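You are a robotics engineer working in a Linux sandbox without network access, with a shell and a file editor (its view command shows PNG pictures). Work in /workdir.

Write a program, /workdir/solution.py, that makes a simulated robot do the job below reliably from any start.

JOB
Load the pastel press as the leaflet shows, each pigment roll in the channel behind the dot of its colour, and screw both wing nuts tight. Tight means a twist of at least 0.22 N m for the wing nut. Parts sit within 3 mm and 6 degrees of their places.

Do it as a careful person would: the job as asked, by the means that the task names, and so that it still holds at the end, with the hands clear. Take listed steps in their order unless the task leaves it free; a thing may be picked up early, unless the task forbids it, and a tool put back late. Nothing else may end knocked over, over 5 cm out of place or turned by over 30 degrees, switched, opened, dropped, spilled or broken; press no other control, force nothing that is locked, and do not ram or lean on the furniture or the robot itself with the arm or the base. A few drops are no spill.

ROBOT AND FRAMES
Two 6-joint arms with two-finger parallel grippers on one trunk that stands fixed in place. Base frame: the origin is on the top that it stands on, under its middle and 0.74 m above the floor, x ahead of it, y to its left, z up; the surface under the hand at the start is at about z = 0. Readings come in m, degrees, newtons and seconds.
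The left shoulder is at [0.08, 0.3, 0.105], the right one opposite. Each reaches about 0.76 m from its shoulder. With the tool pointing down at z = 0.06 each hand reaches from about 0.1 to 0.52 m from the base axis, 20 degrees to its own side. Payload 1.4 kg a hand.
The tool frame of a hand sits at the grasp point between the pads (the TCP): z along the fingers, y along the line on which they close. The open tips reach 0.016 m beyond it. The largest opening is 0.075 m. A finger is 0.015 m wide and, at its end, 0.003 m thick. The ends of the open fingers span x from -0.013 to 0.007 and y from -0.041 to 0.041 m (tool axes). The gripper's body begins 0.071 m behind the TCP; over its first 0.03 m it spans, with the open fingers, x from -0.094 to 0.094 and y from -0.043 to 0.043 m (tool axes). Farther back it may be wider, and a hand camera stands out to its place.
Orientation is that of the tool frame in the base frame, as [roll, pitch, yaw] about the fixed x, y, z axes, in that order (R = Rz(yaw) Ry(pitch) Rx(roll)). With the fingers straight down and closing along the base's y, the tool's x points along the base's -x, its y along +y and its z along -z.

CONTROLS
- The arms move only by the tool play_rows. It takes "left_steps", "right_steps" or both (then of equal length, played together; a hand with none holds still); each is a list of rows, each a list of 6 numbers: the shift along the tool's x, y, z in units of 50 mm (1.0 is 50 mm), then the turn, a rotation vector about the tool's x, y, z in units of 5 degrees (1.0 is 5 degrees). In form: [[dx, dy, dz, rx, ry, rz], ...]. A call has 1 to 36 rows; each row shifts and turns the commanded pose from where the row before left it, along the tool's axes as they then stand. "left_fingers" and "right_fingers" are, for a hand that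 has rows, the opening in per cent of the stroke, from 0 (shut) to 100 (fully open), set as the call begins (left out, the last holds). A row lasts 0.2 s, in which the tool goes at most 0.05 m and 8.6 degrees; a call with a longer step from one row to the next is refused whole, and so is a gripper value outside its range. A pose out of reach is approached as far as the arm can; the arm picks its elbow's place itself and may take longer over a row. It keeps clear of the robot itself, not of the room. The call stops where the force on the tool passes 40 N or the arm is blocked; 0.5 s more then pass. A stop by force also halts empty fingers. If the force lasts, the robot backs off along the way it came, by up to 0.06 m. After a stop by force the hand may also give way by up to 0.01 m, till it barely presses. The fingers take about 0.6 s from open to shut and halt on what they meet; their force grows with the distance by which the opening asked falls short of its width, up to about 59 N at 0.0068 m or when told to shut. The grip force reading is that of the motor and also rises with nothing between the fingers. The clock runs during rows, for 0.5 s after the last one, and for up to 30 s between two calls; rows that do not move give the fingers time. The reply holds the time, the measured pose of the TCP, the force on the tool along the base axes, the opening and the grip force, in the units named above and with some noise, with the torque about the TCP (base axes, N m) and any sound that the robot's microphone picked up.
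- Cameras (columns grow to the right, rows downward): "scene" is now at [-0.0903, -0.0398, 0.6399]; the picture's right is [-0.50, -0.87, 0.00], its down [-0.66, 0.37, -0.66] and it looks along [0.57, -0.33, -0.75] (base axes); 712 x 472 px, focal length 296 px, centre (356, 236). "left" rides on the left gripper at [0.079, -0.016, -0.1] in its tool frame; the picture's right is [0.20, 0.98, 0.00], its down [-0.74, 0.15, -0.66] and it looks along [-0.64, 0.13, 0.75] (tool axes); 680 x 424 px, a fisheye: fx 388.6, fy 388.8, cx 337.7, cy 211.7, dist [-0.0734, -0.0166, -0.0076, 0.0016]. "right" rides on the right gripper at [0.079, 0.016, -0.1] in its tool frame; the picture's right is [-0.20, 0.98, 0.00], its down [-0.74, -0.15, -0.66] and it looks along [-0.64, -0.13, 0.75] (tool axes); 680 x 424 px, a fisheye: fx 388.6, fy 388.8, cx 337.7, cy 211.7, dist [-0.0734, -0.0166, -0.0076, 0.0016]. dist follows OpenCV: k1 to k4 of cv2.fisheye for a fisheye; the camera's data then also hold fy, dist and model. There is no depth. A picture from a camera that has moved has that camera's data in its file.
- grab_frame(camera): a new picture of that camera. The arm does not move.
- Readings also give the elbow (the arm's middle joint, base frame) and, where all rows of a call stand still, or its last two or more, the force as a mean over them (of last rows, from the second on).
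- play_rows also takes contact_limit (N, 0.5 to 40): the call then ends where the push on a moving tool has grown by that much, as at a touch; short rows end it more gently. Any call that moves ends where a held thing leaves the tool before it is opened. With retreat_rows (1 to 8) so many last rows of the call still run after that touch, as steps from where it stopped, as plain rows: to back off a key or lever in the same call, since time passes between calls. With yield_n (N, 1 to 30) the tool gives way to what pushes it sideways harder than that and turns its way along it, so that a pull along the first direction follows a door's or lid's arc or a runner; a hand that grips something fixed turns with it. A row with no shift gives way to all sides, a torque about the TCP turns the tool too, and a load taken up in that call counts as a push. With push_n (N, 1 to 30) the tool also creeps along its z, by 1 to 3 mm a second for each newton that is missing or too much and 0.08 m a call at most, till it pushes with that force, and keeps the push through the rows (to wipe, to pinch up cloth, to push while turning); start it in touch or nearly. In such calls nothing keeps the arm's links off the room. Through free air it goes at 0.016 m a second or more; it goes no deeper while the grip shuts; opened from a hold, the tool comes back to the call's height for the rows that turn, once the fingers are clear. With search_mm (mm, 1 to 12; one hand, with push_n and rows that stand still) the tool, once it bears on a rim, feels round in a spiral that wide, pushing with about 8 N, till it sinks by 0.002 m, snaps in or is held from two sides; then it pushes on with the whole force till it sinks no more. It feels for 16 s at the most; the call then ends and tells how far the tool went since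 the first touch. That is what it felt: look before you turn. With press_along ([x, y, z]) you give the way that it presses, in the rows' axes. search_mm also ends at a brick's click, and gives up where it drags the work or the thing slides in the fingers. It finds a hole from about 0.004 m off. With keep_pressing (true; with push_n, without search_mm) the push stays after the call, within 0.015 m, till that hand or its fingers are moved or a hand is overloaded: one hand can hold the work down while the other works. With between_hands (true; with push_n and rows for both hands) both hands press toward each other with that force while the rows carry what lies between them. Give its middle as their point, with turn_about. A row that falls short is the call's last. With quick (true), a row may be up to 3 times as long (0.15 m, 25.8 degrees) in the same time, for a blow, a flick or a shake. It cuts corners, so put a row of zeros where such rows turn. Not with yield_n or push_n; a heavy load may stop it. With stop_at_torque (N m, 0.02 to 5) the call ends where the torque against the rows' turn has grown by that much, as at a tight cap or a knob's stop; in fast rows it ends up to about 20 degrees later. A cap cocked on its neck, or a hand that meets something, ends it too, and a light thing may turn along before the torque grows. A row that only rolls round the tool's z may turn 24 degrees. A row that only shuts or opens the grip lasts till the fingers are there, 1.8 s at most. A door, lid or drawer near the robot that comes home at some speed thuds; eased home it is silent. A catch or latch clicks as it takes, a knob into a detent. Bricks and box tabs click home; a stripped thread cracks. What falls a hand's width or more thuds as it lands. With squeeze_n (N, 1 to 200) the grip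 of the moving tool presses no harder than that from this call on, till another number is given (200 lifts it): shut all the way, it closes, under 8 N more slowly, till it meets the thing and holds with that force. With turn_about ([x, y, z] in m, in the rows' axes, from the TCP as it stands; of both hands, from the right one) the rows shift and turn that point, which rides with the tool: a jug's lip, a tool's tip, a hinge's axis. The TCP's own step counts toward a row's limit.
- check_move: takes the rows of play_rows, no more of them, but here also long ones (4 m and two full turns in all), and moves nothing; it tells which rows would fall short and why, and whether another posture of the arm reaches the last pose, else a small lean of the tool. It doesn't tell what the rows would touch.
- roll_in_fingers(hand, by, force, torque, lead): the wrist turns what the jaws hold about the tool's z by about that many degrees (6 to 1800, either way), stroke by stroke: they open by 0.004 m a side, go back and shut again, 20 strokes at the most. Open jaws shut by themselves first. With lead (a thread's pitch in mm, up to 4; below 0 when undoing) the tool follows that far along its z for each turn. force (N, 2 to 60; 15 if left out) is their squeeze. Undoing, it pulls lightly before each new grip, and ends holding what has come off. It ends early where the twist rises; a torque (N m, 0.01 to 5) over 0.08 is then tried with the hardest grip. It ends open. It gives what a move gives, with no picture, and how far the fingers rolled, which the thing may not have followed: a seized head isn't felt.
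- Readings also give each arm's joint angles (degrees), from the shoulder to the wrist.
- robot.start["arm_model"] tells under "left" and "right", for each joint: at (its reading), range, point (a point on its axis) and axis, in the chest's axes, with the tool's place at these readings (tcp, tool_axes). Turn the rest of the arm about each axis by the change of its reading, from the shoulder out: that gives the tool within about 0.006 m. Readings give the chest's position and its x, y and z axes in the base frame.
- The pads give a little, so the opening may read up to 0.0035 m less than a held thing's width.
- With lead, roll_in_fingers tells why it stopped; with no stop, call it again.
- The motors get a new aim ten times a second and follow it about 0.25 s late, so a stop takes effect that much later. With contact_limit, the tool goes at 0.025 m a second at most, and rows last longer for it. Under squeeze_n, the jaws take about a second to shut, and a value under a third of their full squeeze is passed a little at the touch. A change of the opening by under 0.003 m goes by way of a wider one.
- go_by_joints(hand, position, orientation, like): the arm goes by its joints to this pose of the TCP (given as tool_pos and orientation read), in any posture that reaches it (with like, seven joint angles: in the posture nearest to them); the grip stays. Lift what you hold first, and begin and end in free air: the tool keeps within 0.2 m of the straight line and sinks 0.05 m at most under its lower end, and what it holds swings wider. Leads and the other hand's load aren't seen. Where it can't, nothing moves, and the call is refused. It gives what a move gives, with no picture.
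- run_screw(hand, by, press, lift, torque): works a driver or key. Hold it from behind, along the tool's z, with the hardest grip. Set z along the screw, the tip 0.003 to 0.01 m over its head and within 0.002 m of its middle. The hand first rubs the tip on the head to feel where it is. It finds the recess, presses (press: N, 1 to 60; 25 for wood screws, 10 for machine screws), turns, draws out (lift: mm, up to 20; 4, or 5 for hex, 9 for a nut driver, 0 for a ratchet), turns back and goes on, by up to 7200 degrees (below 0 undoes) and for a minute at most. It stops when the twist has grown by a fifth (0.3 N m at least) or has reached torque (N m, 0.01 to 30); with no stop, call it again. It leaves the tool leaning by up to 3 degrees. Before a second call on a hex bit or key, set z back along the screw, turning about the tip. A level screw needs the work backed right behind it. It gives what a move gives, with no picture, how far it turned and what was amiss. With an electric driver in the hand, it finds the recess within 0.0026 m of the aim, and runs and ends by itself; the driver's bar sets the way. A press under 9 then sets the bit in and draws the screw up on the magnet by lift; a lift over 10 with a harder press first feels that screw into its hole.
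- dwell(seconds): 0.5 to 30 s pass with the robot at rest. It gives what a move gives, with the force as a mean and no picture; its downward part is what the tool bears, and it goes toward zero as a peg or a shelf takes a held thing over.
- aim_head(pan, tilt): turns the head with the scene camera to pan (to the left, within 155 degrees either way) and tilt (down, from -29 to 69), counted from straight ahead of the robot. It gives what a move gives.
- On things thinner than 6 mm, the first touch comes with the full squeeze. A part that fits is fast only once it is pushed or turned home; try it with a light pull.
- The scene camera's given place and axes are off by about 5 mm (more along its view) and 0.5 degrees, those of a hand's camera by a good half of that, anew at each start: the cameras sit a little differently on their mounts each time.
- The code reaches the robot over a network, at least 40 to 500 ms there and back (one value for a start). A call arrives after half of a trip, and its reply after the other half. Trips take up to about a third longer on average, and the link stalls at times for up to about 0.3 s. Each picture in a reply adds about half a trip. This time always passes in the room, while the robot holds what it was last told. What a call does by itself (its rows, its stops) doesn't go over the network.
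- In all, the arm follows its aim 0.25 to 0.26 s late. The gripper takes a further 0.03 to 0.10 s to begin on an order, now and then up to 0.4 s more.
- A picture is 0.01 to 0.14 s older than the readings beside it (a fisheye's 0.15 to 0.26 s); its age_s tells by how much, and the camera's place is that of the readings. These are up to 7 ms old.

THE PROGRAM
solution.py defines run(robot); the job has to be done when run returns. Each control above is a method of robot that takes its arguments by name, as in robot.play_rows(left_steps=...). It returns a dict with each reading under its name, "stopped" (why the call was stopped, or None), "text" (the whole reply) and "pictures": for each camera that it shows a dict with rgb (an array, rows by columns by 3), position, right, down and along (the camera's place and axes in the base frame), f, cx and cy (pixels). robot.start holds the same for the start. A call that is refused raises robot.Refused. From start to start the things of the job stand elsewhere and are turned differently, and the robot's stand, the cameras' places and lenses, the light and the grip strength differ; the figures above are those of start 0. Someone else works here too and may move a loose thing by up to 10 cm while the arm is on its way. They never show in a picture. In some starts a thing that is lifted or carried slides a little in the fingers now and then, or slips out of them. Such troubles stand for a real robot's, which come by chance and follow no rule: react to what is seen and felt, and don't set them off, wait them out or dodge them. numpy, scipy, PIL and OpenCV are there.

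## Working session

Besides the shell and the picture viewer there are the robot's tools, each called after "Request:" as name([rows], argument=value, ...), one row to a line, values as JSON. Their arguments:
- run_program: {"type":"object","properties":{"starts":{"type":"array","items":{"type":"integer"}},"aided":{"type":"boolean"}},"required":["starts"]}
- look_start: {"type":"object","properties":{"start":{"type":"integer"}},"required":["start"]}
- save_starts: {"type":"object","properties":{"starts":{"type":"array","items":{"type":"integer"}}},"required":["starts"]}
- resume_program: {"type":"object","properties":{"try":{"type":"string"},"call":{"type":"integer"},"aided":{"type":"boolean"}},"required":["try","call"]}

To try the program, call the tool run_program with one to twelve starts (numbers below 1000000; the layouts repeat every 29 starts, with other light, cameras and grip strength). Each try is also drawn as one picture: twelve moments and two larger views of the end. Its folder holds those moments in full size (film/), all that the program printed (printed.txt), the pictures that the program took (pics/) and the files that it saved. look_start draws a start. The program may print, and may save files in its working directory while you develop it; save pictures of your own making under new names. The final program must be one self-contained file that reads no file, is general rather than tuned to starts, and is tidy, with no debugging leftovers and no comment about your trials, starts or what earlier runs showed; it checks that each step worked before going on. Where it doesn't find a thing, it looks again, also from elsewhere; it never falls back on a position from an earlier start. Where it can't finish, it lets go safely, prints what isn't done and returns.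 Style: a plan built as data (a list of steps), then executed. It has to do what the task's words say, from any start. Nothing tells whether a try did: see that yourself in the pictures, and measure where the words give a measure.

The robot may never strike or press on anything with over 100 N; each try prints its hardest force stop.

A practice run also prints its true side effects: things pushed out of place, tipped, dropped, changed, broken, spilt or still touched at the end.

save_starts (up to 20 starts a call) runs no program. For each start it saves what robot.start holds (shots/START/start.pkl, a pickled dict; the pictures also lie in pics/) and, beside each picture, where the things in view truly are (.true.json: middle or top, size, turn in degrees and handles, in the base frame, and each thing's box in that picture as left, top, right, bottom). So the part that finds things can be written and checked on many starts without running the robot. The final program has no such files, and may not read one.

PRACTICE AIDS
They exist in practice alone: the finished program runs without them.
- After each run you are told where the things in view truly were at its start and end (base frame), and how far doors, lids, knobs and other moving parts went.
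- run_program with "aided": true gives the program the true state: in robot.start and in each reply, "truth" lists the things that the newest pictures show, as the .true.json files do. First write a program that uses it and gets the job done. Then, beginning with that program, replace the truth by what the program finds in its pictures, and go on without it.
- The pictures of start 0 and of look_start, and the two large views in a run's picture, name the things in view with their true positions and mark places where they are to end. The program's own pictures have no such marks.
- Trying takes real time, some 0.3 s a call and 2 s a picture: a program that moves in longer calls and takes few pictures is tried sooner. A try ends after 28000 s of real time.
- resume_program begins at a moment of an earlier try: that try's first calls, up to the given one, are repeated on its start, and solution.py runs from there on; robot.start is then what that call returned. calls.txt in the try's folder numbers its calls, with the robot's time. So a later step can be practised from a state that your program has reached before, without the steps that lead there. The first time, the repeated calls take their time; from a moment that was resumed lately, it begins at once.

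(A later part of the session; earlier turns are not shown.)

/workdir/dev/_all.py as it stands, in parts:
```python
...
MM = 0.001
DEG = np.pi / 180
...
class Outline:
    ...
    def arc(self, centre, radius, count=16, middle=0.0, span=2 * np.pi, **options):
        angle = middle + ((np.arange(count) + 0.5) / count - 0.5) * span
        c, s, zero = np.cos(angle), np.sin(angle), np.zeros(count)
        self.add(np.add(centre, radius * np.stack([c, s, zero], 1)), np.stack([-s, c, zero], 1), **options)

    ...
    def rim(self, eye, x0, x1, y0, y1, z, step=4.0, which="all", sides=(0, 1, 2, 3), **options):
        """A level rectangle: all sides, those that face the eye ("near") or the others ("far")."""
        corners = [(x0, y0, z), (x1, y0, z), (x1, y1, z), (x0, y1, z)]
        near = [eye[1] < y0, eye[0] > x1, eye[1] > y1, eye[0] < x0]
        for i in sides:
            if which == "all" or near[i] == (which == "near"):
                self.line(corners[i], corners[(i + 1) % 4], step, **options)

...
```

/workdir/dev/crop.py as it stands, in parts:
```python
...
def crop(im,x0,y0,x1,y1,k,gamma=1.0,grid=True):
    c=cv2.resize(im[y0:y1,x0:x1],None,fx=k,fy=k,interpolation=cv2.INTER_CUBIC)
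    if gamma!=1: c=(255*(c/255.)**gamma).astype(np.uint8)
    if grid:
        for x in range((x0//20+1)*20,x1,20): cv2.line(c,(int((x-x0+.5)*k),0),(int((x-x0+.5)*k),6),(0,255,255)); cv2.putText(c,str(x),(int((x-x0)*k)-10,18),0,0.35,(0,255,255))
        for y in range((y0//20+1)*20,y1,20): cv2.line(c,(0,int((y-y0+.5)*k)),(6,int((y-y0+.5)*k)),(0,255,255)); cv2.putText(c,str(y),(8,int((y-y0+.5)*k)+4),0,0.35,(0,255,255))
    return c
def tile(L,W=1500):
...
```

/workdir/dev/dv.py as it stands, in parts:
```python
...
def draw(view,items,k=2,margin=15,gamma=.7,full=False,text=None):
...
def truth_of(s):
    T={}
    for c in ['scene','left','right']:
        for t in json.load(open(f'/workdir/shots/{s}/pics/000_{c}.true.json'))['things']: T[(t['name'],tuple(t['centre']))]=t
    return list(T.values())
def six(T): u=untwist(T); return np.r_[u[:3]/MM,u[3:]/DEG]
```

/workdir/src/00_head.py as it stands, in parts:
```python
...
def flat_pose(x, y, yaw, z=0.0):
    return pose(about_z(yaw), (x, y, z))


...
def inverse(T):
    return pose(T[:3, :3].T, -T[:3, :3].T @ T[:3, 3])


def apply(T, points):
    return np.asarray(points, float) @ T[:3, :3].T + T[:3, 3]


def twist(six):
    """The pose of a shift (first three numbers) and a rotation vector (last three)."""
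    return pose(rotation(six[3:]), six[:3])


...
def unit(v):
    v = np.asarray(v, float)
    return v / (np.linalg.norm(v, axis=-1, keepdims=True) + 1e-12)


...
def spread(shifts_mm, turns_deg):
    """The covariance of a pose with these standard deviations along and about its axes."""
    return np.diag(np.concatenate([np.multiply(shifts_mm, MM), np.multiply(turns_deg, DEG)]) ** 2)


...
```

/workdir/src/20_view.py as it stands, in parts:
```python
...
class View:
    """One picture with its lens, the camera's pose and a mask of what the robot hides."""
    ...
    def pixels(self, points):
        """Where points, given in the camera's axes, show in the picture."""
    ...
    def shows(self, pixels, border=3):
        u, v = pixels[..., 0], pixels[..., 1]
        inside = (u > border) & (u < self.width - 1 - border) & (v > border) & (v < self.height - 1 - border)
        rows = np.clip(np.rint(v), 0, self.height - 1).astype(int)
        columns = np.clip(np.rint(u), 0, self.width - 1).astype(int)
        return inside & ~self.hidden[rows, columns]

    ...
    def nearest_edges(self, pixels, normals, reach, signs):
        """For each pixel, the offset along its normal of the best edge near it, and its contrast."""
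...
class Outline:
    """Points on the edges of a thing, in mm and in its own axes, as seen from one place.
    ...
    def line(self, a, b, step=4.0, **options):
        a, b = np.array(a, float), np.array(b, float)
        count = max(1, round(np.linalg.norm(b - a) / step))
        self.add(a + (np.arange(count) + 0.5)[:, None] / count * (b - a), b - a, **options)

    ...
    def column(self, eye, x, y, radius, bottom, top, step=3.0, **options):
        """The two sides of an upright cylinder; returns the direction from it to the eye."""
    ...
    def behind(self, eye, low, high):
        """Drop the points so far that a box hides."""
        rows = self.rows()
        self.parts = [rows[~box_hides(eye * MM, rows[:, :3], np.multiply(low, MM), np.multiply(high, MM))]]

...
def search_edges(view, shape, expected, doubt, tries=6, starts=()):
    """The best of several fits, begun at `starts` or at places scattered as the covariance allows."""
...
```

```bash
cd /workdir; cat dev/edge.py; cat dev/cal2.py; cat dev/fing2.py | head -80; cat dev/crop.py; cat dev/sheet.py; cat dev/lay.py
```

```text
from cam import *
def feats(rgb):
    I=rgb.astype(np.float32); s=I.sum(2)
    return np.dstack([s, 4*(I[...,0]-I[...,1]), 3*((I[...,0]+I[...,1])/2-I[...,2])])
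def sample(F,uv):
    sh=uv.shape[:-1]; m=uv.reshape(sh[0],-1,2).astype(np.float32)
    return cv2.remap(F,m,None,cv2.INTER_CUBIC,borderMode=cv2.BORDER_REPLICATE).reshape(*sh,-1)
def seg(a,b,step=4.,trim=1.5):
    a,b=np.array(a,float),np.array(b,float); L=np.linalg.norm(b-a); d=(b-a)/L
    t=np.linspace(trim,L-trim,max(2,int(L/step)))
    return a+t[:,None]*d, np.tile(d,(len(t),1))
def circ(c,r,n=16):
    a=np.arange(n)*2*np.pi/n; u=np.stack([np.cos(a),np.sin(a),0*a],1)
    return np.array(c)+r*u, np.stack([-u[:,1],u[:,0],0*a],1)
def search(c,uv,nrm,L,sig,want=None):
    """offset of best edge along nrm"""
    if not hasattr(c,'F'): c.F=feats(c.rgb)
    s=np.arange(-L-1,L+1.01,0.5); tan=np.stack([-nrm[:,1],nrm[:,0]],1)
    G=uv[:,None,None]+s[None,:,None,None]*nrm[:,None,None]+np.array([-1.,0,1])[None,None,:,None]*tan[:,None,None]
    prof=sample(c.F,G).mean(2); prof=prof/(prof[...,0].mean(1)+30)[:,None,None]; g=(prof[:,4:]-prof[:,:-4])/2; s=s[2:-2]
    m=np.linalg.norm(g,axis=2)
    pk=(m[:,1:-1]>m[:,:-2])&(m[:,1:-1]>=m[:,2:])
    sc=np.sqrt(m[:,1:-1])*pk*np.exp(-s[1:-1]**2/(2*sig*sig)); k=sc.argmax(1)+1; i=np.arange(len(k))
    a,b,d=m[i,k-1],m[i,k],m[i,k+1]
    off=s[k]+0.25*np.clip((a-d)/np.minimum(a-2*b+d,-1e-9),-1,1)
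    return off, b*(sc.max(1)>0)
FMASK=None
def finger_mask(c,hand='right'):
    m=np.zeros((c.h,c.w),np.uint8)
    for poly in ([(222,168),(238,168),(246,200),(265,374),(330,376),(345,396),(478,392),(440,130),(456,130),(618,305),(560,424),(95,424),(115,320),(175,238)],):
        p=np.array(poly,float)
        if hand=='left': p[:,0]=2*337.7-p[:,0]
        cv2.fillPoly(m,[p.astype(np.int32)],1)
    m=cv2.dilate(m,np.ones((19,19),np.uint8))
    Y,X=np.mgrid[:c.h,:c.w]; m[np.hypot(X-338,Y-212)>350]=1
    return m
def box_hit(eye,P,lo,hi):
    d=P-eye; d=np.where(np.abs(d)<1e-9,1e-9,d); t0=(np.array(lo)-eye)/d; t1=(np.array(hi)-eye)/d
    a=np.minimum(t0,t1).max(1); b=np.maximum(t0,t1).min(1)
    return (a<b)&(a<1-1.0/np.linalg.norm(d,axis=1))&(b>0)
def corr(c,T,P,D,L,sig,mask):
    Pc=ap(T,P/1e3); uv=c.px(Pc); t=c.px(ap(T,(P+0.2*D)/1e3))-uv; t/=np.linalg.norm(t,axis=1)[:,None]+1e-12; n=np.stack([t[:,1],-t[:,0]],1)
    ok=(Pc[:,2]>0.02)&(uv[:,0]>3)&(uv[:,0]<c.w-4)&(uv[:,1]>3)&(uv[:,1]<c.h-4)
    ii=np.clip(uv.round().astype(int),0,[c.w-1,c.h-1]); ok&=mask[ii[:,1],ii[:,0]]==0
    off,st=search(c,uv,n,L,sig)
    return uv+off[:,None]*n,n,ok&(st>0.025),st
def twist(d): return pose(rotv(d[3:]),d[:3])
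def fit(c,T,model,mask,sched=((12,6),(8,4),(5,2.5),(3,1.5),(2,1),(2,1))):
    for L,sig in sched:
        eye=inv(T)[:3,3]*1e3; P,D,ok0=model(eye)[:3]
        q,n,ok,st=corr(c,T,P,D,L,sig,mask); ok&=ok0
        P,q,n,st=P[ok]/1e3,q[ok],n[ok],st[ok]
        for _ in range(4):
            r=((c.px(ap(T,P))-q)*n).sum(1)
            Jm=np.stack([(((c.px(ap(T@twist(1e-5*e),P))-q)*n).sum(1)-r)/1e-5 for e in np.eye(6)],1)
            w=np.minimum(st/0.1,1)/(1+(r/(0.45*sig))**2)
            H=Jm.T@(Jm*w[:,None])+np.diag([1e4]*3+[100]*3)
            T=T@twist(-np.linalg.solve(H,Jm.T@(w*r)))
    return T,dict(P=P,q=q,n=n,r=r,ok=ok,H=H)
def draw(c,T,model,k=3,info=None,box=None):
    eye=inv(T)[:3,3]*1e3; P,D,ok=model(eye)[:3]; uv=c.px(ap(T,P[ok]/1e3))
    im=cv2.resize((255*(c.rgb[...,::-1]/255.)**.7).astype(np.uint8),None,fx=k,fy=k,interpolation=cv2.INTER_CUBIC)
    for u in uv: cv2.circle(im,tuple(((u+.5)*k).astype(int)),1,(255,0,255),-1)
    lo=np.clip(uv.min(0)-15,0,[c.w,c.h]).astype(int)*k; hi=np.clip(uv.max(0)+15,0,[c.w,c.h]).astype(int)*k
    return im[lo[1]:hi[1],lo[0]:hi[0]]
G0=dict(dx=34.5,dy=-41.8,dr=7.,sx=69.,sy=0,sr=4.,lx=60.5,ly=61.,ex=110.7,ey=46.2,zc=18.,zt=23.2,zs=73.3,tr=3.3)
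def bed_model(eye,g=G0,vis=None):
    S=[];V=[];N=[]
    def add(pd,v=True,n=''): S.append(pd);V.append(np.broadcast_to(v,len(pd[0])));N.extend([n]*len(pd[0]))
    def rect(x0,x1,y0,y1,z,ns,sides,name,sil=False):
        E=dict(a=((x0,y0),(x1,y0),eye[1]>y0),b=((x1,y0),(x1,y1),eye[0]<x1),c=((x1,y1),(x0,y1),eye[1]<y1),d=((x0,y1),(x0,y0),eye[0]>x0))
        for k in sides:
            a,b,back=E[k]; a=np.array([*a,z]);b=np.array([*b,z]); n=ns[k in 'bd']; t=np.linspace(0,1,n+2)[1:-1]
            add((a+t[:,None]*(b-a),np.tile((b-a)/np.linalg.norm(b-a),(n,1))),back or not sil,name+k)
    rect(-95,95,-52,40,g['zt'],(40,20),'abcd','bed',True)
    for x in (-1,0,1): add(circ((x*g['dx'],g['dy'],g['zt']),g['dr'],20),True,'dot')
    rect(-g['lx'],g['lx'],-6-g['ly'],-53,g['zc'],(25,3),'abd','cl')
    rect(-g['lx'],g['lx'],41,-6+g['ly'],g['zc'],(25,3),'cbd','cl')
    rect(96,g['ex'],-6-g['ey'],-6+g['ey'],g['zc'],(3,20),'abc','ce')
    rect(-g['ex'],-96,-6-g['ey'],-6+g['ey'],g['zc'],(3,20),'adc','ce')
    n0=len(S)
    for x in (-1,1):
        c0=np.array([x*g['sx'],g['sy'],0]); u=np.array([*(eye-c0)[:2],0]); dist=np.linalg.norm(u); u/=dist; v=np.array([-u[1],u[0],0]); k=min(g['sr']/dist,.99)
        for sg in (-1,1):
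            z=np.linspace(27,71,14); add((c0+g['sr']*(k*u+sg*np.sqrt(1-k*k)*v)+z[:,None]*[0,0,1],np.tile([0,0,sg],(14,1))),dist>20,'stud')
        a=np.radians(np.linspace(-50,50,5))[:,None]
        add((c0+[0,0,g['zt']]+g['sr']*(u*np.cos(a)+v*np.sin(a)),-u*np.sin(a)+v*np.cos(a)),dist>20,'foot')
        add((c0+[0,0,74]-g['tr']*(u*np.cos(a)+v*np.sin(a)),u*np.sin(a)-v*np.cos(a)),True,'top')
    P=np.vstack([s[0] for s in S]);D=np.vstack([s[1] for s in S]);V=np.concatenate(V); N=np.array(N)
    V=V&~box_hit(eye,P,(-95,-52,10),(95,40,g['zt']-.1))
    st=np.isin(N,['stud','foot','top'])
    for x in (-1,1): V=V&(st|~box_hit(eye,P,(x*69-5,-5,20),(x*69+5,5,76)))
    return P,D,V,N
def blobs(c):
    I=c.rgb.astype(np.float32); s=I.sum(2)+20; r,g,b=[I[...,i]/s for i in range(3)]
    out={}
    for k,m in dict(red=(r>0.55)&(g<0.22),yel=(b<0.16)&(g>0.34)&(r>0.42),blu=(b>0.46)).items():
        n,lab,st,ce=cv2.connectedComponentsWithStats(m.astype(np.uint8)); out[k]=[(ce[i],st[i,4]) for i in range(1,n) if st[i,4]>25]
    return out
def init_bed(c,T):
    B=blobs(c); best=(0,T); dots=dict(red=(.0345,-.0418,.023),yel=(0,-.0418,.023),blu=(-.0345,-.0418,.023))
    for k in dots:
        for u,a in B[k]:
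            p=ap(T,dots[k]); p/=np.linalg.norm(p); w=np.cross(p,c.ray(u))
            if np.linalg.norm(w)>0.2: continue
            T2=pose(rotv(w),[0,0,0])@T
            sc=sum(max([np.exp(-np.sum((c.px(ap(T2,dots[j]))-v)**2)/200) for v,_ in B[j]]+[0]) for j in dots)
            if sc>best[0]: best=(sc,T2)
    return best[1]
import sys; sys.path.insert(0,'dev')
from cam import *
from scipy.optimize import least_squares
np.set_printoptions(suppress=True,linewidth=200,precision=2)
res=pickle.load(open('dev/cal1.pkl','rb'))
def tw(d): return pose(rotv(d[3:]),d[:3])
def lg(T): return np.r_[T[:3,3]*1e3,np.degrees(logr(T[:3,:3]))]
for name,R in res.items():
    h='left' if '25' in name else 'right'; st=pickle.load(open(f"shots/{name.split('start')[1]}/start.pkl",'rb')); k=Kin(st,h)
    M=np.array([lg(inv(r['Tt'])@r['Tc']) for r in R]); print(name,'mount',M.mean(0),M.std(0))
    M0=inv(R[0]['Tt'])@R[0]['Tc']; M0=pose(Rot.from_rotvec(np.radians(M[:,3:])).mean().as_matrix(),M[:,:3].mean(0)/1e3)
    Q=np.array([k.ik(r['Tc']@inv(M0),r['q'])[0] for r in R]); print('ik-read',np.degrees(Q-np.array([r['q'] for r in R])).mean(0),np.degrees(Q-np.array([r['q'] for r in R])).std(0))
    Qc=np.array([k.ik(r['cmd'],r['q'])[0] for r in R])
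    def grav(q):
        T,Jm,P=k.fk(q,True); A=Jm[3:].T
        ms=[(1,1.4,(P[1]+P[2])/2),(2,1.0,(P[2]+P[3])/2),(3,.4,P[4]),(5,0.9,ap(T,[0.044,0,-0.11]))]
        return np.array([sum(m*9.81*-np.cross(A[j],p-P[j])[2] for l,m,p in ms if l>=j) for j in range(6)])
    Gq=np.array([grav(q) for q in Q]); S=np.clip((Qc-Q)/np.radians(0.25),-1,1)
    for mode in (2,):
        def f(x,raw=False):
            o=[]
            for r,q,g,s in zip(R,Q,Gq,S):
                T=k.fk(q+np.radians(x[:6]+(mode>0)*x[12:18]*g+(mode>1)*x[18:24]*s))@tw(np.r_[x[6:9]/1e3,np.radians(x[9:12])])
                o.append(lg(inv(T)@r['Ttrue']@inv(M0)))
            o=np.array(o)
            return o if raw else np.r_[(o*[1,1,1,2,2,2]).ravel(),x[:6]/3,x[6:9]/3,x[9:12]/.3,x[12:]/2]
        s=least_squares(f,np.zeros(24),loss='soft_l1'); o=f(s.x,True)
        print(' mode',mode,'off',s.x[:6],'mnt',s.x[6:12],'g',s.x[12:18],'bl',s.x[18:],'\n    rms',o[:24].std(0),o[24:].std(0))
    if 'start1' in name: print(np.c_[o,np.degrees(Qc-Q),[r['qual'] for r in R],np.degrees(Q).round(0)][:32])
import sys; sys.path.insert(0,'dev')
from edge import *
from crop import *
from scipy.optimize import least_squares
np.set_printoptions(suppress=True,linewidth=200,precision=1)
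D=pickle.load(open(f'runs/006_start7/ex_right.pkl','rb')); c=Cam(D['pics'][0])
R=Rot.from_matrix([[-0.2028, -0.7383, -0.6433], [0.9792, -0.1529, -0.1332], [0.0, -0.6569, 0.754]]).as_matrix()
O={44.8:((2,130,120,0,0),dict(Ato=(271,89),Ati=(286,89),Aki=(302,138),Ako=(213,197),Ash=(62,412),Bti=(545,46),Bto=(560,44),Bko=(617,133),Bsh=(838,350),Bco=(859,411),Bit=(683,456))),
23:((2,130,120,900,0),dict(Ato=(1228,77),Ati=(1244,76),Ako=(1180,188),Ash=(1024,418),Bti=(1378,55),Bto=(1392,51),Bko=(1440,145),Bsh=(1650,375),Bco=(1667,434),Bit=(1471,476))),
0:((2,130,120,0,608),dict(Ato=(397,674),Bto=(421,673),Ako=(365,787),Bko=(458,780),Ash=(220,1012),Bsh=(638,1005),Bco=(648,1073),Bit=(440,1105))),
74.9:((2.7,60,110,0,0),dict(Ato=(447,172),Ati=(466,170),Aki=(492,232),Ako=(360,315),Ash=(170,570),Bti=(1040,70),Bki=(1043,125),Bto=(1060,68),Bko=(1155,185),Bsh=(1462,462),Bco=(1491,535),Bit=(1299,599)))}
N=['to','ti','ki','ko','sh','co','it']
def f(x):
    V=dict(zip(N,x[:21].reshape(-1,3))); M=pose(R@rotv(np.radians(x[22:25])),np.array([74.6,x[21],-98.])/1e3); r=list(x[22:25]/.3)
    for w,(o,ob) in O.items():
        for k,uv in ob.items():
            p=V[k[1:]]+[0,w/2,0]; p=p*[1,-1 if k[0]=='A' else 1,1]
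            r+=list(c.px(ap(inv(M),p/1e3))-((np.array(uv)-o[3:])/o[0]-.5+o[1:3]))
    return np.array(r)
s=least_squares(f,np.r_[[5,3,14]*7,16,0,0,0],loss='soft_l1'); print(dict(zip(N,s.x[:21].reshape(-1,3))),s.x[21:],s.fun.std())
V=s.x[:21].reshape(-1,3);M=pose(R@rotv(np.radians(s.x[22:25])),np.array([74.6,s.x[21],-98.])/1e3)
# back edge of the pad: line through ki, seen in all openings
B=[(74.9,-1,(543,722)),(74.9,1,(1137,770)),(44.8,-1,(337,514)),(44.8,1,(624,568)),(23,-1,(1292,512))]
def g(x):
    r=[]
    for i,(w,sg,uv) in enumerate(B):
        o=O[w][0]; p=V[2]+x[2+i]*np.array([x[0],x[1],-1]); p=(p+[0,w/2,0])*[1,sg,1]
        r+=list(c.px(ap(inv(M),p/1e3))-((np.array(uv)-o[3:])/o[0]-.5+o[1:3]))
    return r
t=least_squares(g,[-.4,0,60,60,60,60,60]); print(t.x[:2]*100,t.x[2:],t.fun)
i=3
for w,(o,ob) in O.items():
    print(w,{k:s.fun[i+2*j:i+2*j+2].round(1).tolist() for j,k in enumerate(ob)}); i+=2*len(ob)
import sys,cv2,numpy as np
def crop(im,x0,y0,x1,y1,k,gamma=1.0,grid=True):
    c=cv2.resize(im[y0:y1,x0:x1],None,fx=k,fy=k,interpolation=cv2.INTER_CUBIC)
    if gamma!=1: c=(255*(c/255.)**gamma).astype(np.uint8)
    if grid:
        for x in range((x0//20+1)*20,x1,20): cv2.line(c,(int((x-x0+.5)*k),0),(int((x-x0+.5)*k),6),(0,255,255)); cv2.putText(c,str(x),(int((x-x0)*k)-10,18),0,0.35,(0,255,255))
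        for y in range((y0//20+1)*20,y1,20): cv2.line(c,(0,int((y-y0+.5)*k)),(6,int((y-y0+.5)*k)),(0,255,255)); cv2.putText(c,str(y),(8,int((y-y0+.5)*k)+4),0,0.35,(0,255,255))
    return c
def tile(L,W=1500):
    rows=[];cur=[];w=0
    for c in L:
        if w+c.shape[1]>W and cur: rows.append(cur);cur=[];w=0
        cur.append(c);w+=c.shape[1]
    rows.append(cur);out=[]
    Wm=max(sum(c.shape[1] for c in r) for r in rows)
    for r in rows:
        h=max(c.shape[0] for c in r); a=np.hstack([np.pad(c,((0,h-c.shape[0]),(0,0),(0,0))) for c in r]); out.append(np.pad(a,((0,0),(0,Wm-a.shape[1]),(0,0))))
    return np.vstack(out)
import sys,glob,cv2,numpy as np,os
def sheet(files,out,cols=2,scale=1.0):
    a=[]
    for f in files:
        i=cv2.resize(cv2.imread(f),(int(680*scale),int(424*scale)),interpolation=cv2.INTER_AREA if scale<1 else cv2.INTER_CUBIC); cv2.putText(i,os.path.basename(f),(4,14),0,0.5,(0,255,255),1); a.append(i)
    while len(a)%cols:a.append(a[0]*0)
    cv2.imwrite(out,np.vstack([np.hstack(a[i:i+cols]) for i in range(0,len(a),cols)]))
if __name__=='__main__':
    fs=sorted(glob.glob(sys.argv[1])); a,b=int(sys.argv[2]),int(sys.argv[3])
    cols=int(sys.argv[4]) if len(sys.argv)>4 else 2
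    sheet(fs[a:b],sys.argv[6] if len(sys.argv)>6 else 'v/a.png',cols,float(sys.argv[5]) if len(sys.argv)>5 else 1)
import json,pickle,numpy as np,cv2
ims=[]
for s in range(29):
    d=pickle.load(open(f'shots/{s}/start.pkl','rb'))
    T={}
    for c in ['scene','left','right']:
        for t in json.load(open(f'shots/{s}/pics/000_{c}.true.json'))['things']:
            T[(t['name'],tuple(t['centre']))]=t
    print('---',s,d['head pan, tilt'],d['pictures']['scene']['position'],d['pictures']['scene']['f'],d['pictures']['scene']['rgb'].shape)
    for k in sorted(T):
        t=T[k];print('  ',t['name'][:22].ljust(22),t['centre'],t['size'],t['yaw'],t['tilt'],t['foot_top_z'])
    ims.append(d['pictures']['scene']['rgb'])
for k in range(0,29,6):
    a=[cv2.resize(i,(712,472)) for i in ims[k:k+6]]
    while len(a)<6:a.append(a[0]*0)
    cv2.imwrite(f'v/sc{k}.png',np.vstack([np.hstack(a[i:i+2]) for i in (0,2,4)])[...,::-1])
```

View /workdir/runs/005_start7/film.png

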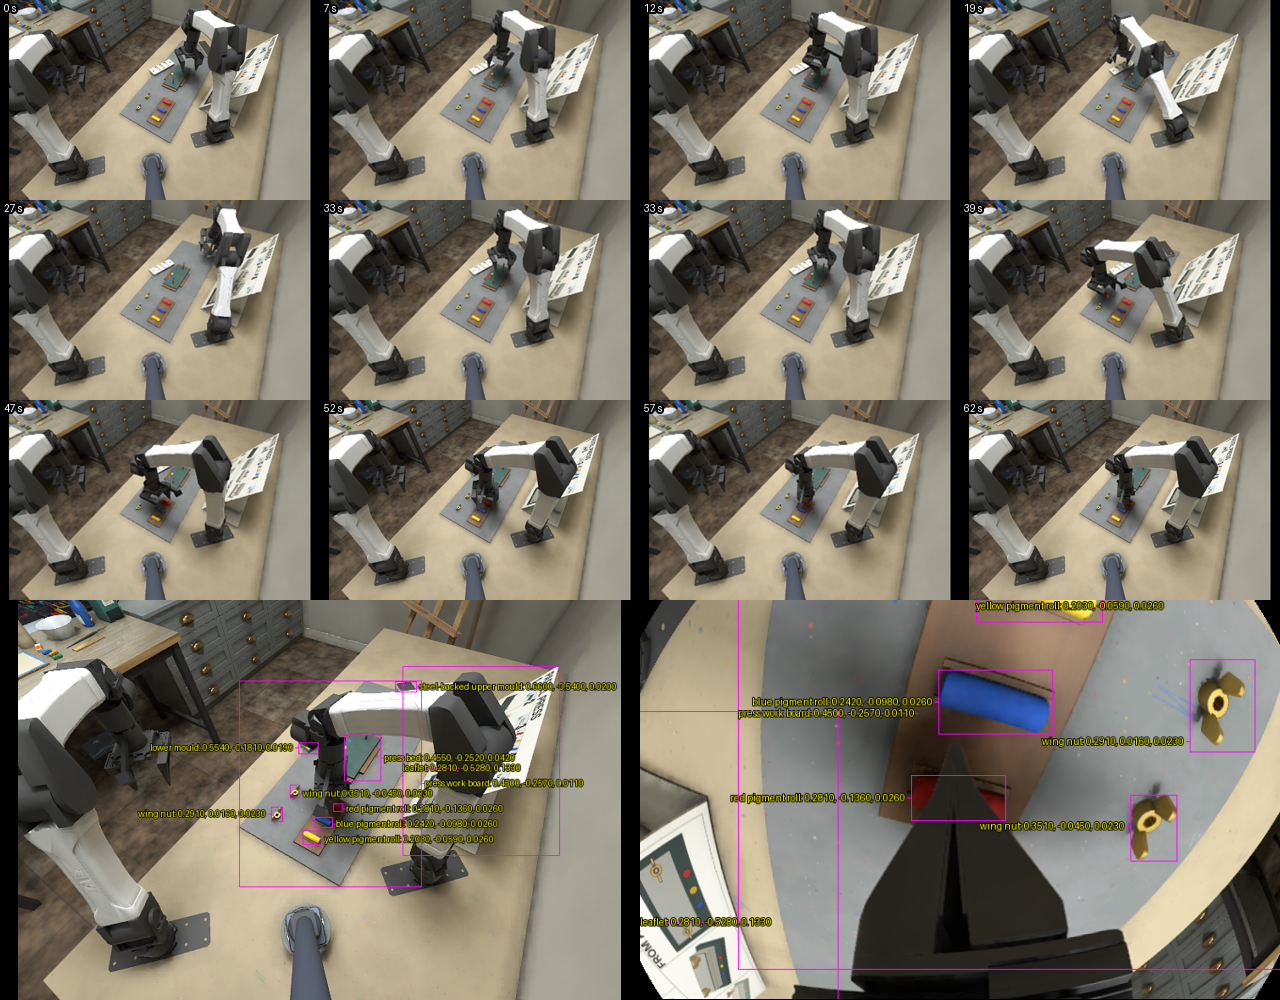

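```bash
cd /workdir; ls runs/005_start7/pics/; python3 dev/sheet.py 'runs/005_start7/pics/*right.png' 1 9 2 1.0 v/a.png
```

```text
000_left.json
000_left.png
000_right.json
000_right.png
000_scene.json
000_scene.png
003_right.json
003_right.png
006_right.json
006_right.png
009_right.json
009_right.png
011_right.json
011_right.png
014_right.json
014_right.png
016_right.json
016_right.png
019_right.json
019_right.png
021_right.json
021_right.png
024_right.json
024_right.png
026_right.json
026_right.png
029_right.json
029_right.png
031_right.json
031_right.png
034_right.json
034_right.png
036_right.json
036_right.png
037_scene.json
037_scene.png
039_right.json
039_right.png
042_right.json
042_right.png
044_right.json
044_right.png
```

View /workdir/v/a.png

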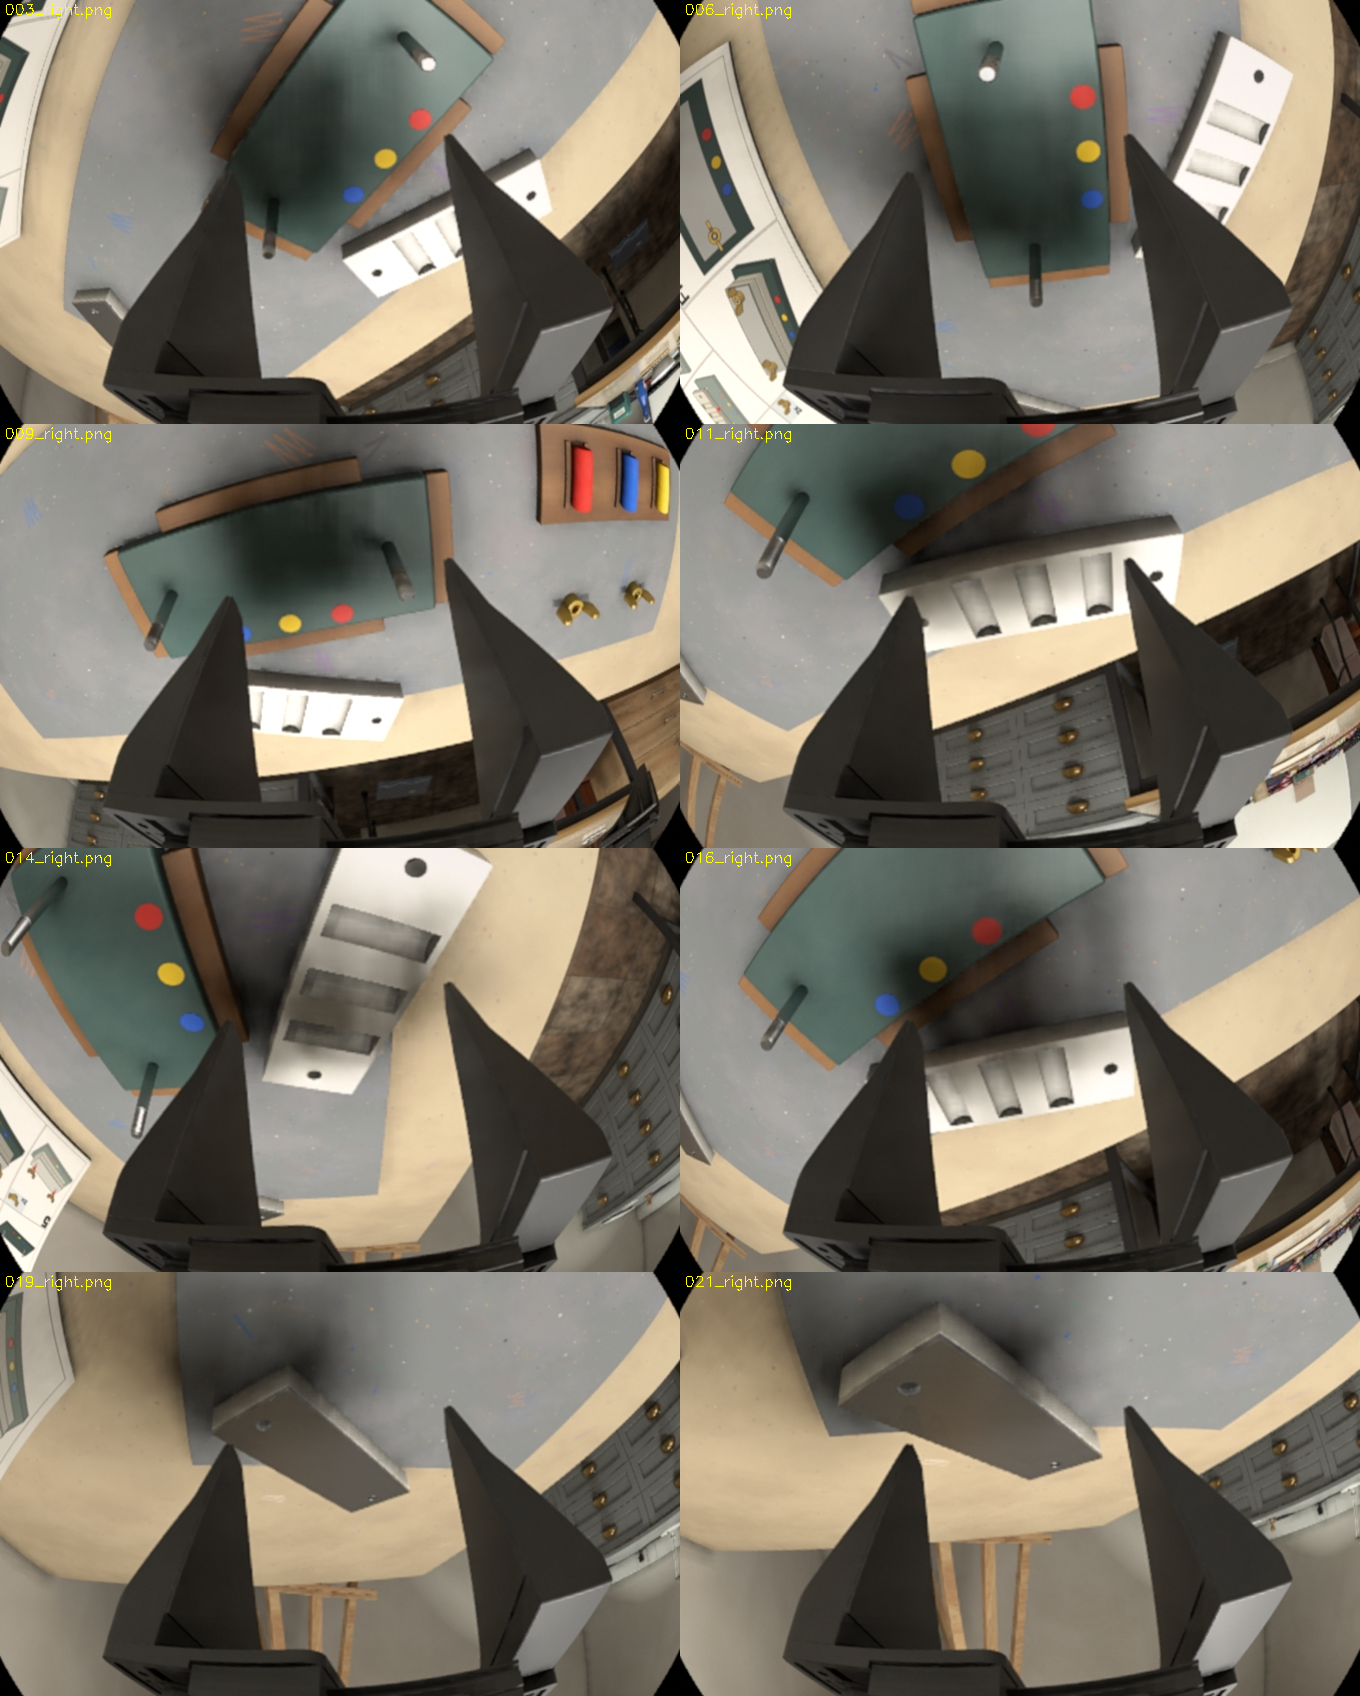

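```bash
cd /workdir; cat > /tmp/a.py <<'E'
import sys; sys.path.insert(0,'/workdir/dev')
from dv import *
P='runs/005_start7/pics/'
L=[crop(cv2.imread(P+'014_right.png'),250,0,500,260,3,.8),crop(cv2.imread(P+'011_right.png'),190,80,520,240,2.3,.9),crop(cv2.imread(P+'021_right.png'),150,20,430,220,2.6,.7)]
for n in ['026','029','031','034','036']:
    L.append(cv2.resize(cv2.imread(P+n+'_right.png'),None,fx=.73,fy=.73,interpolation=cv2.INTER_AREA))
cv2.imwrite('v/a.png',tile(L,1520))
E
python3 /tmp/a.py
```

```text
(no output)
```

View /workdir/v/a.png

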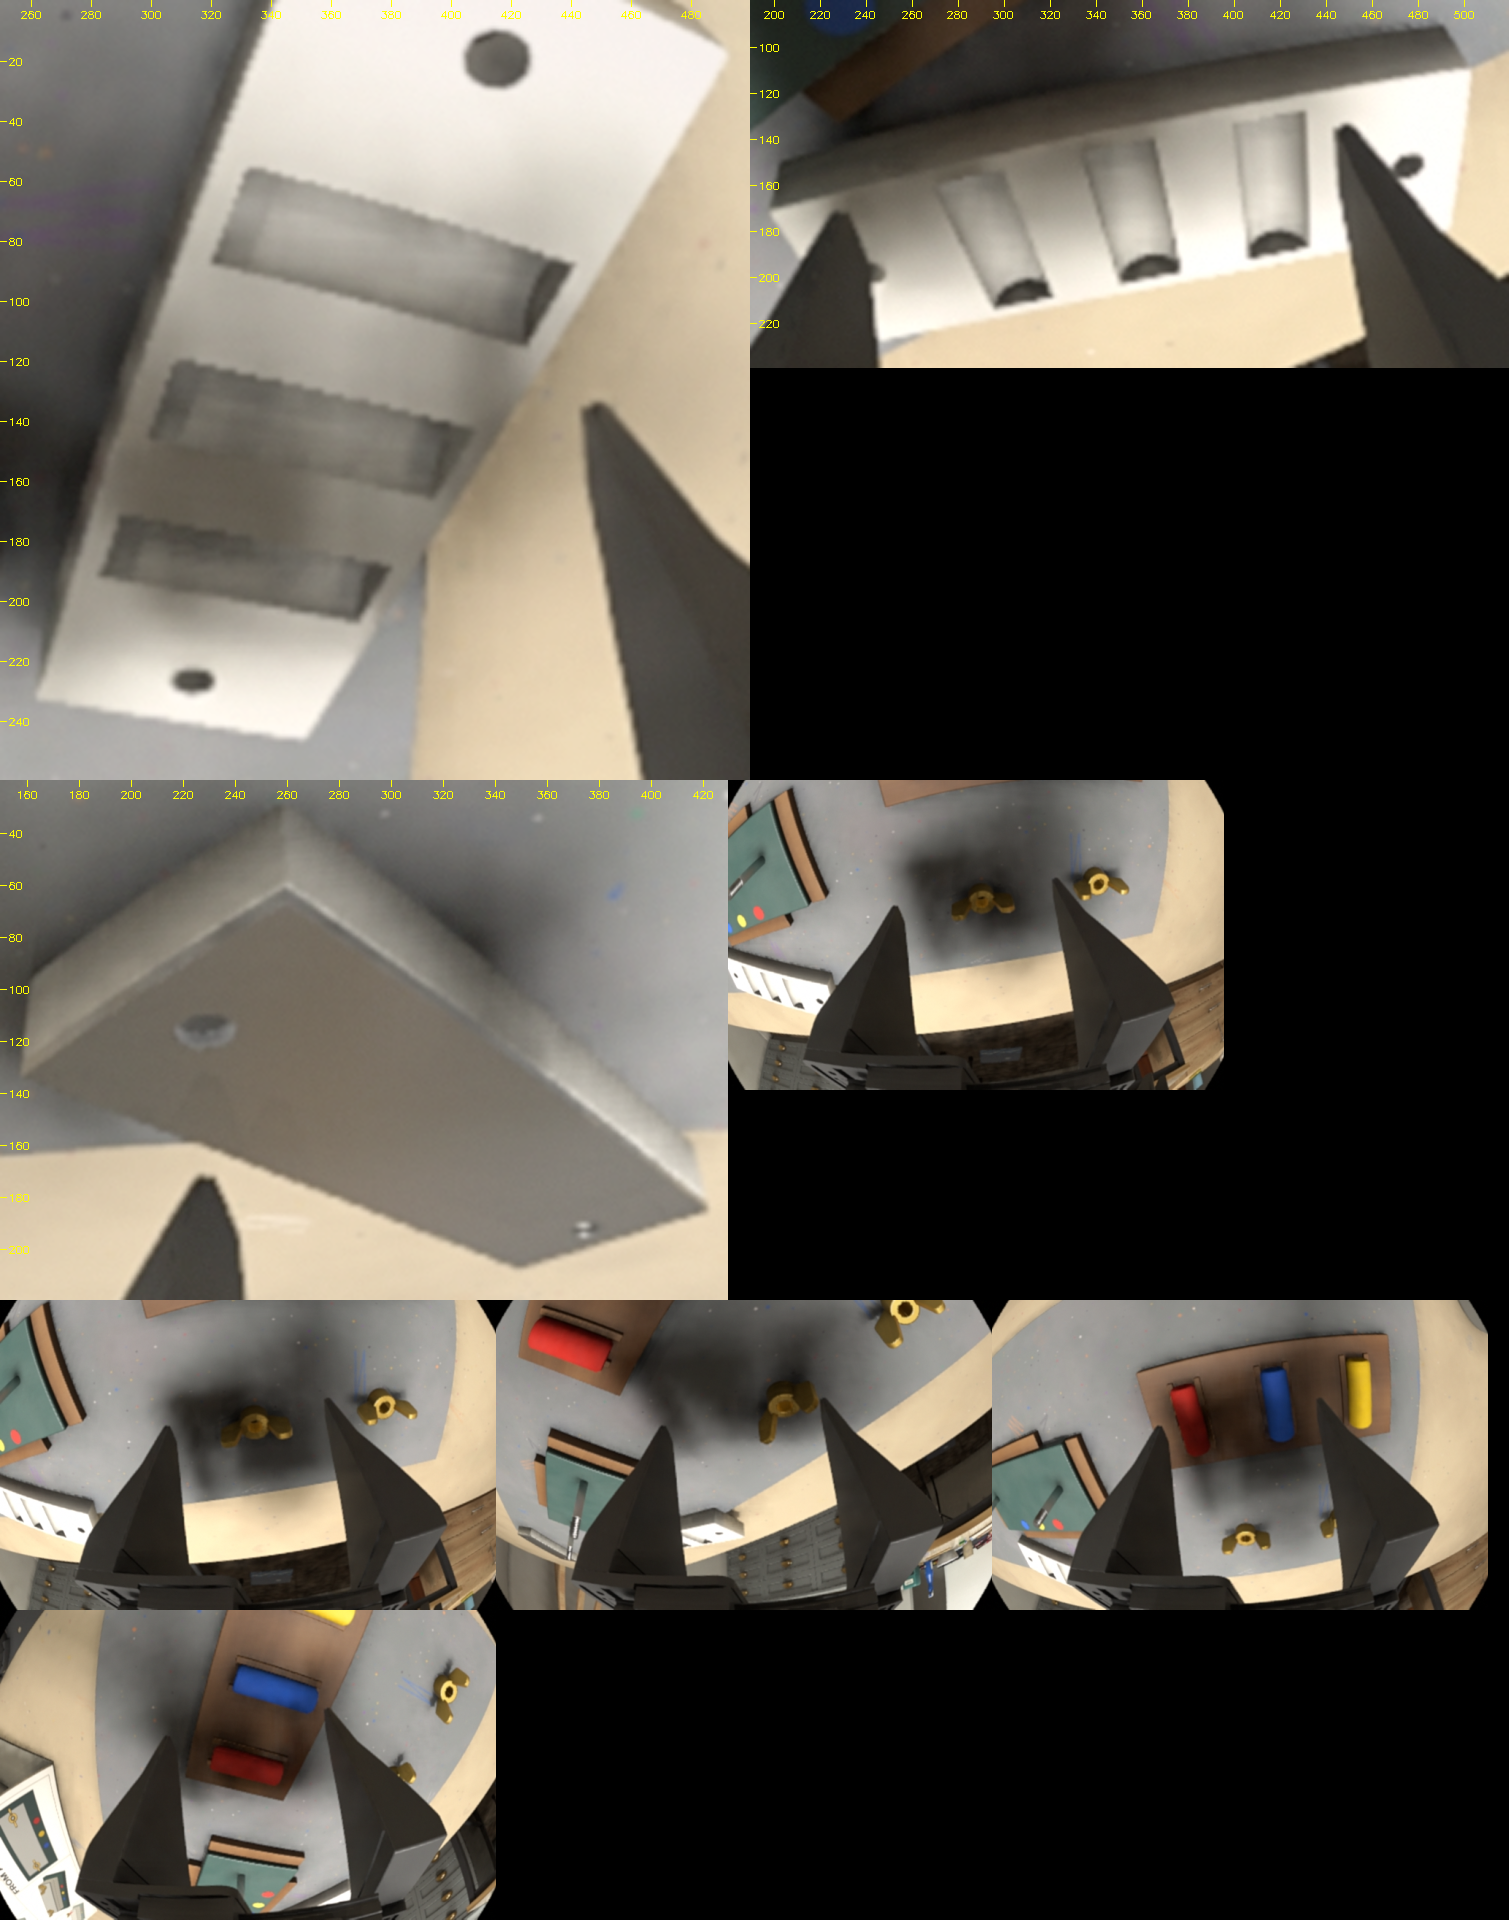

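```bash
cd /workdir; cat > dev/sh.py <<'E'
from dv import *
G=dict(dx=34.5,dy=-41.7,dr=7.1,sx=69.,sr=4.,zt=23.4,zc=18.,lx=60.6,ly=61.3,ex=110.8,ey=46.5,zs=74.,tr=3.1,
       hx=69.,hr=4.5,cx=34.5,cw=8.2,cl=23.,mx=83.,my=29.,mz=18.,uz=20.,ur=4.5)
def press(eye,g=G):
    o=Outline()
    o.rim(eye,-95,95,-52,40,g['zt'],which='far')
    for x in (-1,0,1): o.arc((x*g['dx'],g['dy'],g['zt']),g['dr'],20)
    o.rim(eye,-g['lx'],g['lx'],-6-g['ly'],-53,g['zc'],sides=(0,1,3),step=5.1)
    o.rim(eye,-g['lx'],g['lx'],41,-6+g['ly'],g['zc'],sides=(1,2,3),step=5.1)
    o.rim(eye,96,g['ex'],-6-g['ey'],-6+g['ey'],g['zc'],sides=(0,1,2),step=5.1)
    o.rim(eye,-g['ex'],-96,-6-g['ey'],-6+g['ey'],g['zc'],sides=(0,2,3),step=5.1)
    o.behind(eye,(-95,-52,10),(95,40,g['zt']-.1))
    for x in (-69,69): o.behind(eye,(x-5,-5,20),(x+5,5,76))
    for x in (-g['sx'],g['sx']):
        f=o.column(eye,x,0,g['sr'],27,71)
        o.arc((x,0,g['zt']),g['sr'],5,f,2.0)
        o.arc((x,0,g['zs']),g['tr'],5,f+np.pi,2.0)
    return o
def slab(o,eye,a,b,h):
    o.rim(eye,-a,a,-b,b,h); o.rim(eye,-a,a,-b,b,0,which='near')
    for sx in (-1,1):
        for sy in (-1,1):
            if (eye[0]*sx>a) or (eye[1]*sy>b): o.line((sx*a,sy*b,0),(sx*a,sy*b,h))
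def lower(eye,g=G):
    o=Outline(); slab(o,eye,g['mx'],g['my'],g['mz'])
    for x in (-1,1): o.arc((x*g['hx'],0,g['mz']),g['hr'],16,inside=(-1,0,0))
    for x in (-1,0,1): o.rim(eye,x*g['cx']-g['cw'],x*g['cx']+g['cw'],-g['cl'],g['cl'],g['mz'],inside=(-1,0,0),step=4.1)
    return o
def upper(eye,g=G):
    o=Outline(); slab(o,eye,g['mx'],g['my'],g['uz'])
    for x in (-1,1): o.arc((x*g['hx'],0,g['uz']),g['ur'],16)
    return o
def old_mask(v,hand='right'):
    m=np.zeros((v.height,v.width),np.uint8)
    p=np.array([(222,168),(238,168),(246,200),(265,374),(330,376),(345,396),(478,392),(440,130),(456,130),(618,305),(560,424),(95,424),(115,320),(175,238)],float)
    if hand=='left': p[:,0]=2*337.7-p[:,0]
    cv2.fillPoly(m,[p.astype(np.int32)],1); m=cv2.dilate(m,np.ones((9,9),np.uint8))
    Y,X=np.mgrid[:v.height,:v.width]; m[np.hypot(X-338,Y-212)>350]=1
    v.hidden=m>0
def true_pose(tr,name,dz):
    t=[t for t in tr if t['name'].startswith(name) or name in t['name']][0]
    return flat_pose(*t['centre'][:2],t['yaw']*DEG,t['centre'][2]-dz*MM)
def bundle(items,keys,G=G,prior=1.0):
    """items: [view,shape,place]"""
    for it in range(4):
        obs=[]
        for v,sh,T in items:
            rel=inverse(v.pose)@T; eye=inverse(rel)[:3,3]/MM; rows=sh(eye,G).rows()
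            px=v.pixels(apply(rel,rows[:,:3])); al=unit(v.pixels(apply(rel,rows[:,:3]+.2*MM*rows[:,3:6]))-px); n=al[:,::-1]*(1,-1)
            off,c=v.nearest_edges(px,n,3 if it<2 else 2,rows[:,6:]); ok=v.shows(px)&(c>.025)
            obs.append((rel,eye,rows,px+off[:,None]*n,n,ok,np.clip(c/.1,0,1)))
        def f(x):
            g=dict(G); g.update({k:G[k]+x[i] for i,k in enumerate(keys)}); r=[x[:len(keys)]*.3/prior]
            for j,((v,sh,T),(rel,eye,rows,q,n,ok,w)) in enumerate(zip(items,obs)):
                d=x[len(keys)+6*j:][:6]*np.r_[MM,MM,MM,DEG,DEG,DEG]; P=sh(eye,g).rows()[:,:3]
                if len(P)!=len(q): P=rows[:,:3]
                r.append((((v.pixels(apply(rel@twist(d),P))-q)*n).sum(1)*np.sqrt(w))[ok])
            return np.concatenate(r)
        s=least_squares(f,np.zeros(len(keys)+6*len(items)),loss='cauchy',f_scale=.5,max_nfev=8,diff_step=None)
        for i,k in enumerate(keys): G[k]+=s.x[i]
        for j,i in enumerate(items): i[2]=i[2]@twist(s.x[len(keys)+6*j:][:6]*np.r_[MM,MM,MM,DEG,DEG,DEG])
    print({k:round(float(G[k]),2) for k in keys},np.median(np.abs(s.fun)))
E
cat > /tmp/a.py <<'E'
import sys,time; sys.path.insert(0,'/workdir/dev')
from sh import *
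D=pickle.load(open('runs/005_start7/ex_right.pkl','rb')); tr=truth_of(7)
ims=[];items=[]
for i,sh,name,dz in [(2,lower,'lower mould',9),(3,lower,'lower mould',9),(4,lower,'lower mould',9),(5,lower,'lower mould',9),(0,lower,'lower mould',9),(6,upper,'upper',10),(7,upper,'upper',10)]:
    v=View(D['pics'][i]); old_mask(v); T=true_pose(tr,name,dz); t=time.time()
    f=search_edges(v,sh,T,spread([12,12,10],[4,4,4]),tries=40); print(i,f.share,f.count,f.score,six(inverse(T)@f.place),time.time()-t)
    items.append([v,sh,f.place])
bundle(items[:5],['hx','hr','cx','cw','cl','my','mz']); bundle(items[5:],['uz','ur'])
cv2.imwrite('v/a.png',tile([draw(v,[(sh,T)],k=2) for v,sh,T in items],1500))
E
python3 /tmp/a.py
```

```text
2 0.6988372697674923 188 130.08819410440557 [11.59  2.71  6.58  2.41 -3.29 -1.47] 1.1498138904571533
3 0.6175124970486922 226 138.91924086965588 [ 0.58  1.7   4.83  2.   -2.22 -2.72] 1.0896432399749756
4 0.695895661668444 264 182.60701656090748 [-3.74  7.41  5.4   2.67 -3.05 -2.6 ] 1.1319248676300049
5 0.6139996319568154 194 118.049977037117 [ 4.84  0.71  6.17  2.32 -3.64 -2.6 ] 0.976109504699707
0 0.7227569004277413 189 135.6821079584006 [ 8.79  0.58  2.99  1.25 -3.6  -2.2 ] 0.9182803630828857
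6 0.6956771308586231 208 142.73814835012718 [ 5.62  9.36 10.59  3.49  1.   -4.3 ] 0.9086141586303711
7 0.5302003161253762 213 109.0940533740935 [-18.17  11.67   4.79   6.48   0.84  -4.97] 0.8429484367370605
{'hx': 68.8, 'hr': 4.12, 'cx': 34.36, 'cw': 8.41, 'cl': 23.61, 'my': 28.95, 'mz': 17.57} 0.26663561074754716
{'uz': 18.44, 'ur': 4.31} 0.21756674881886773
```

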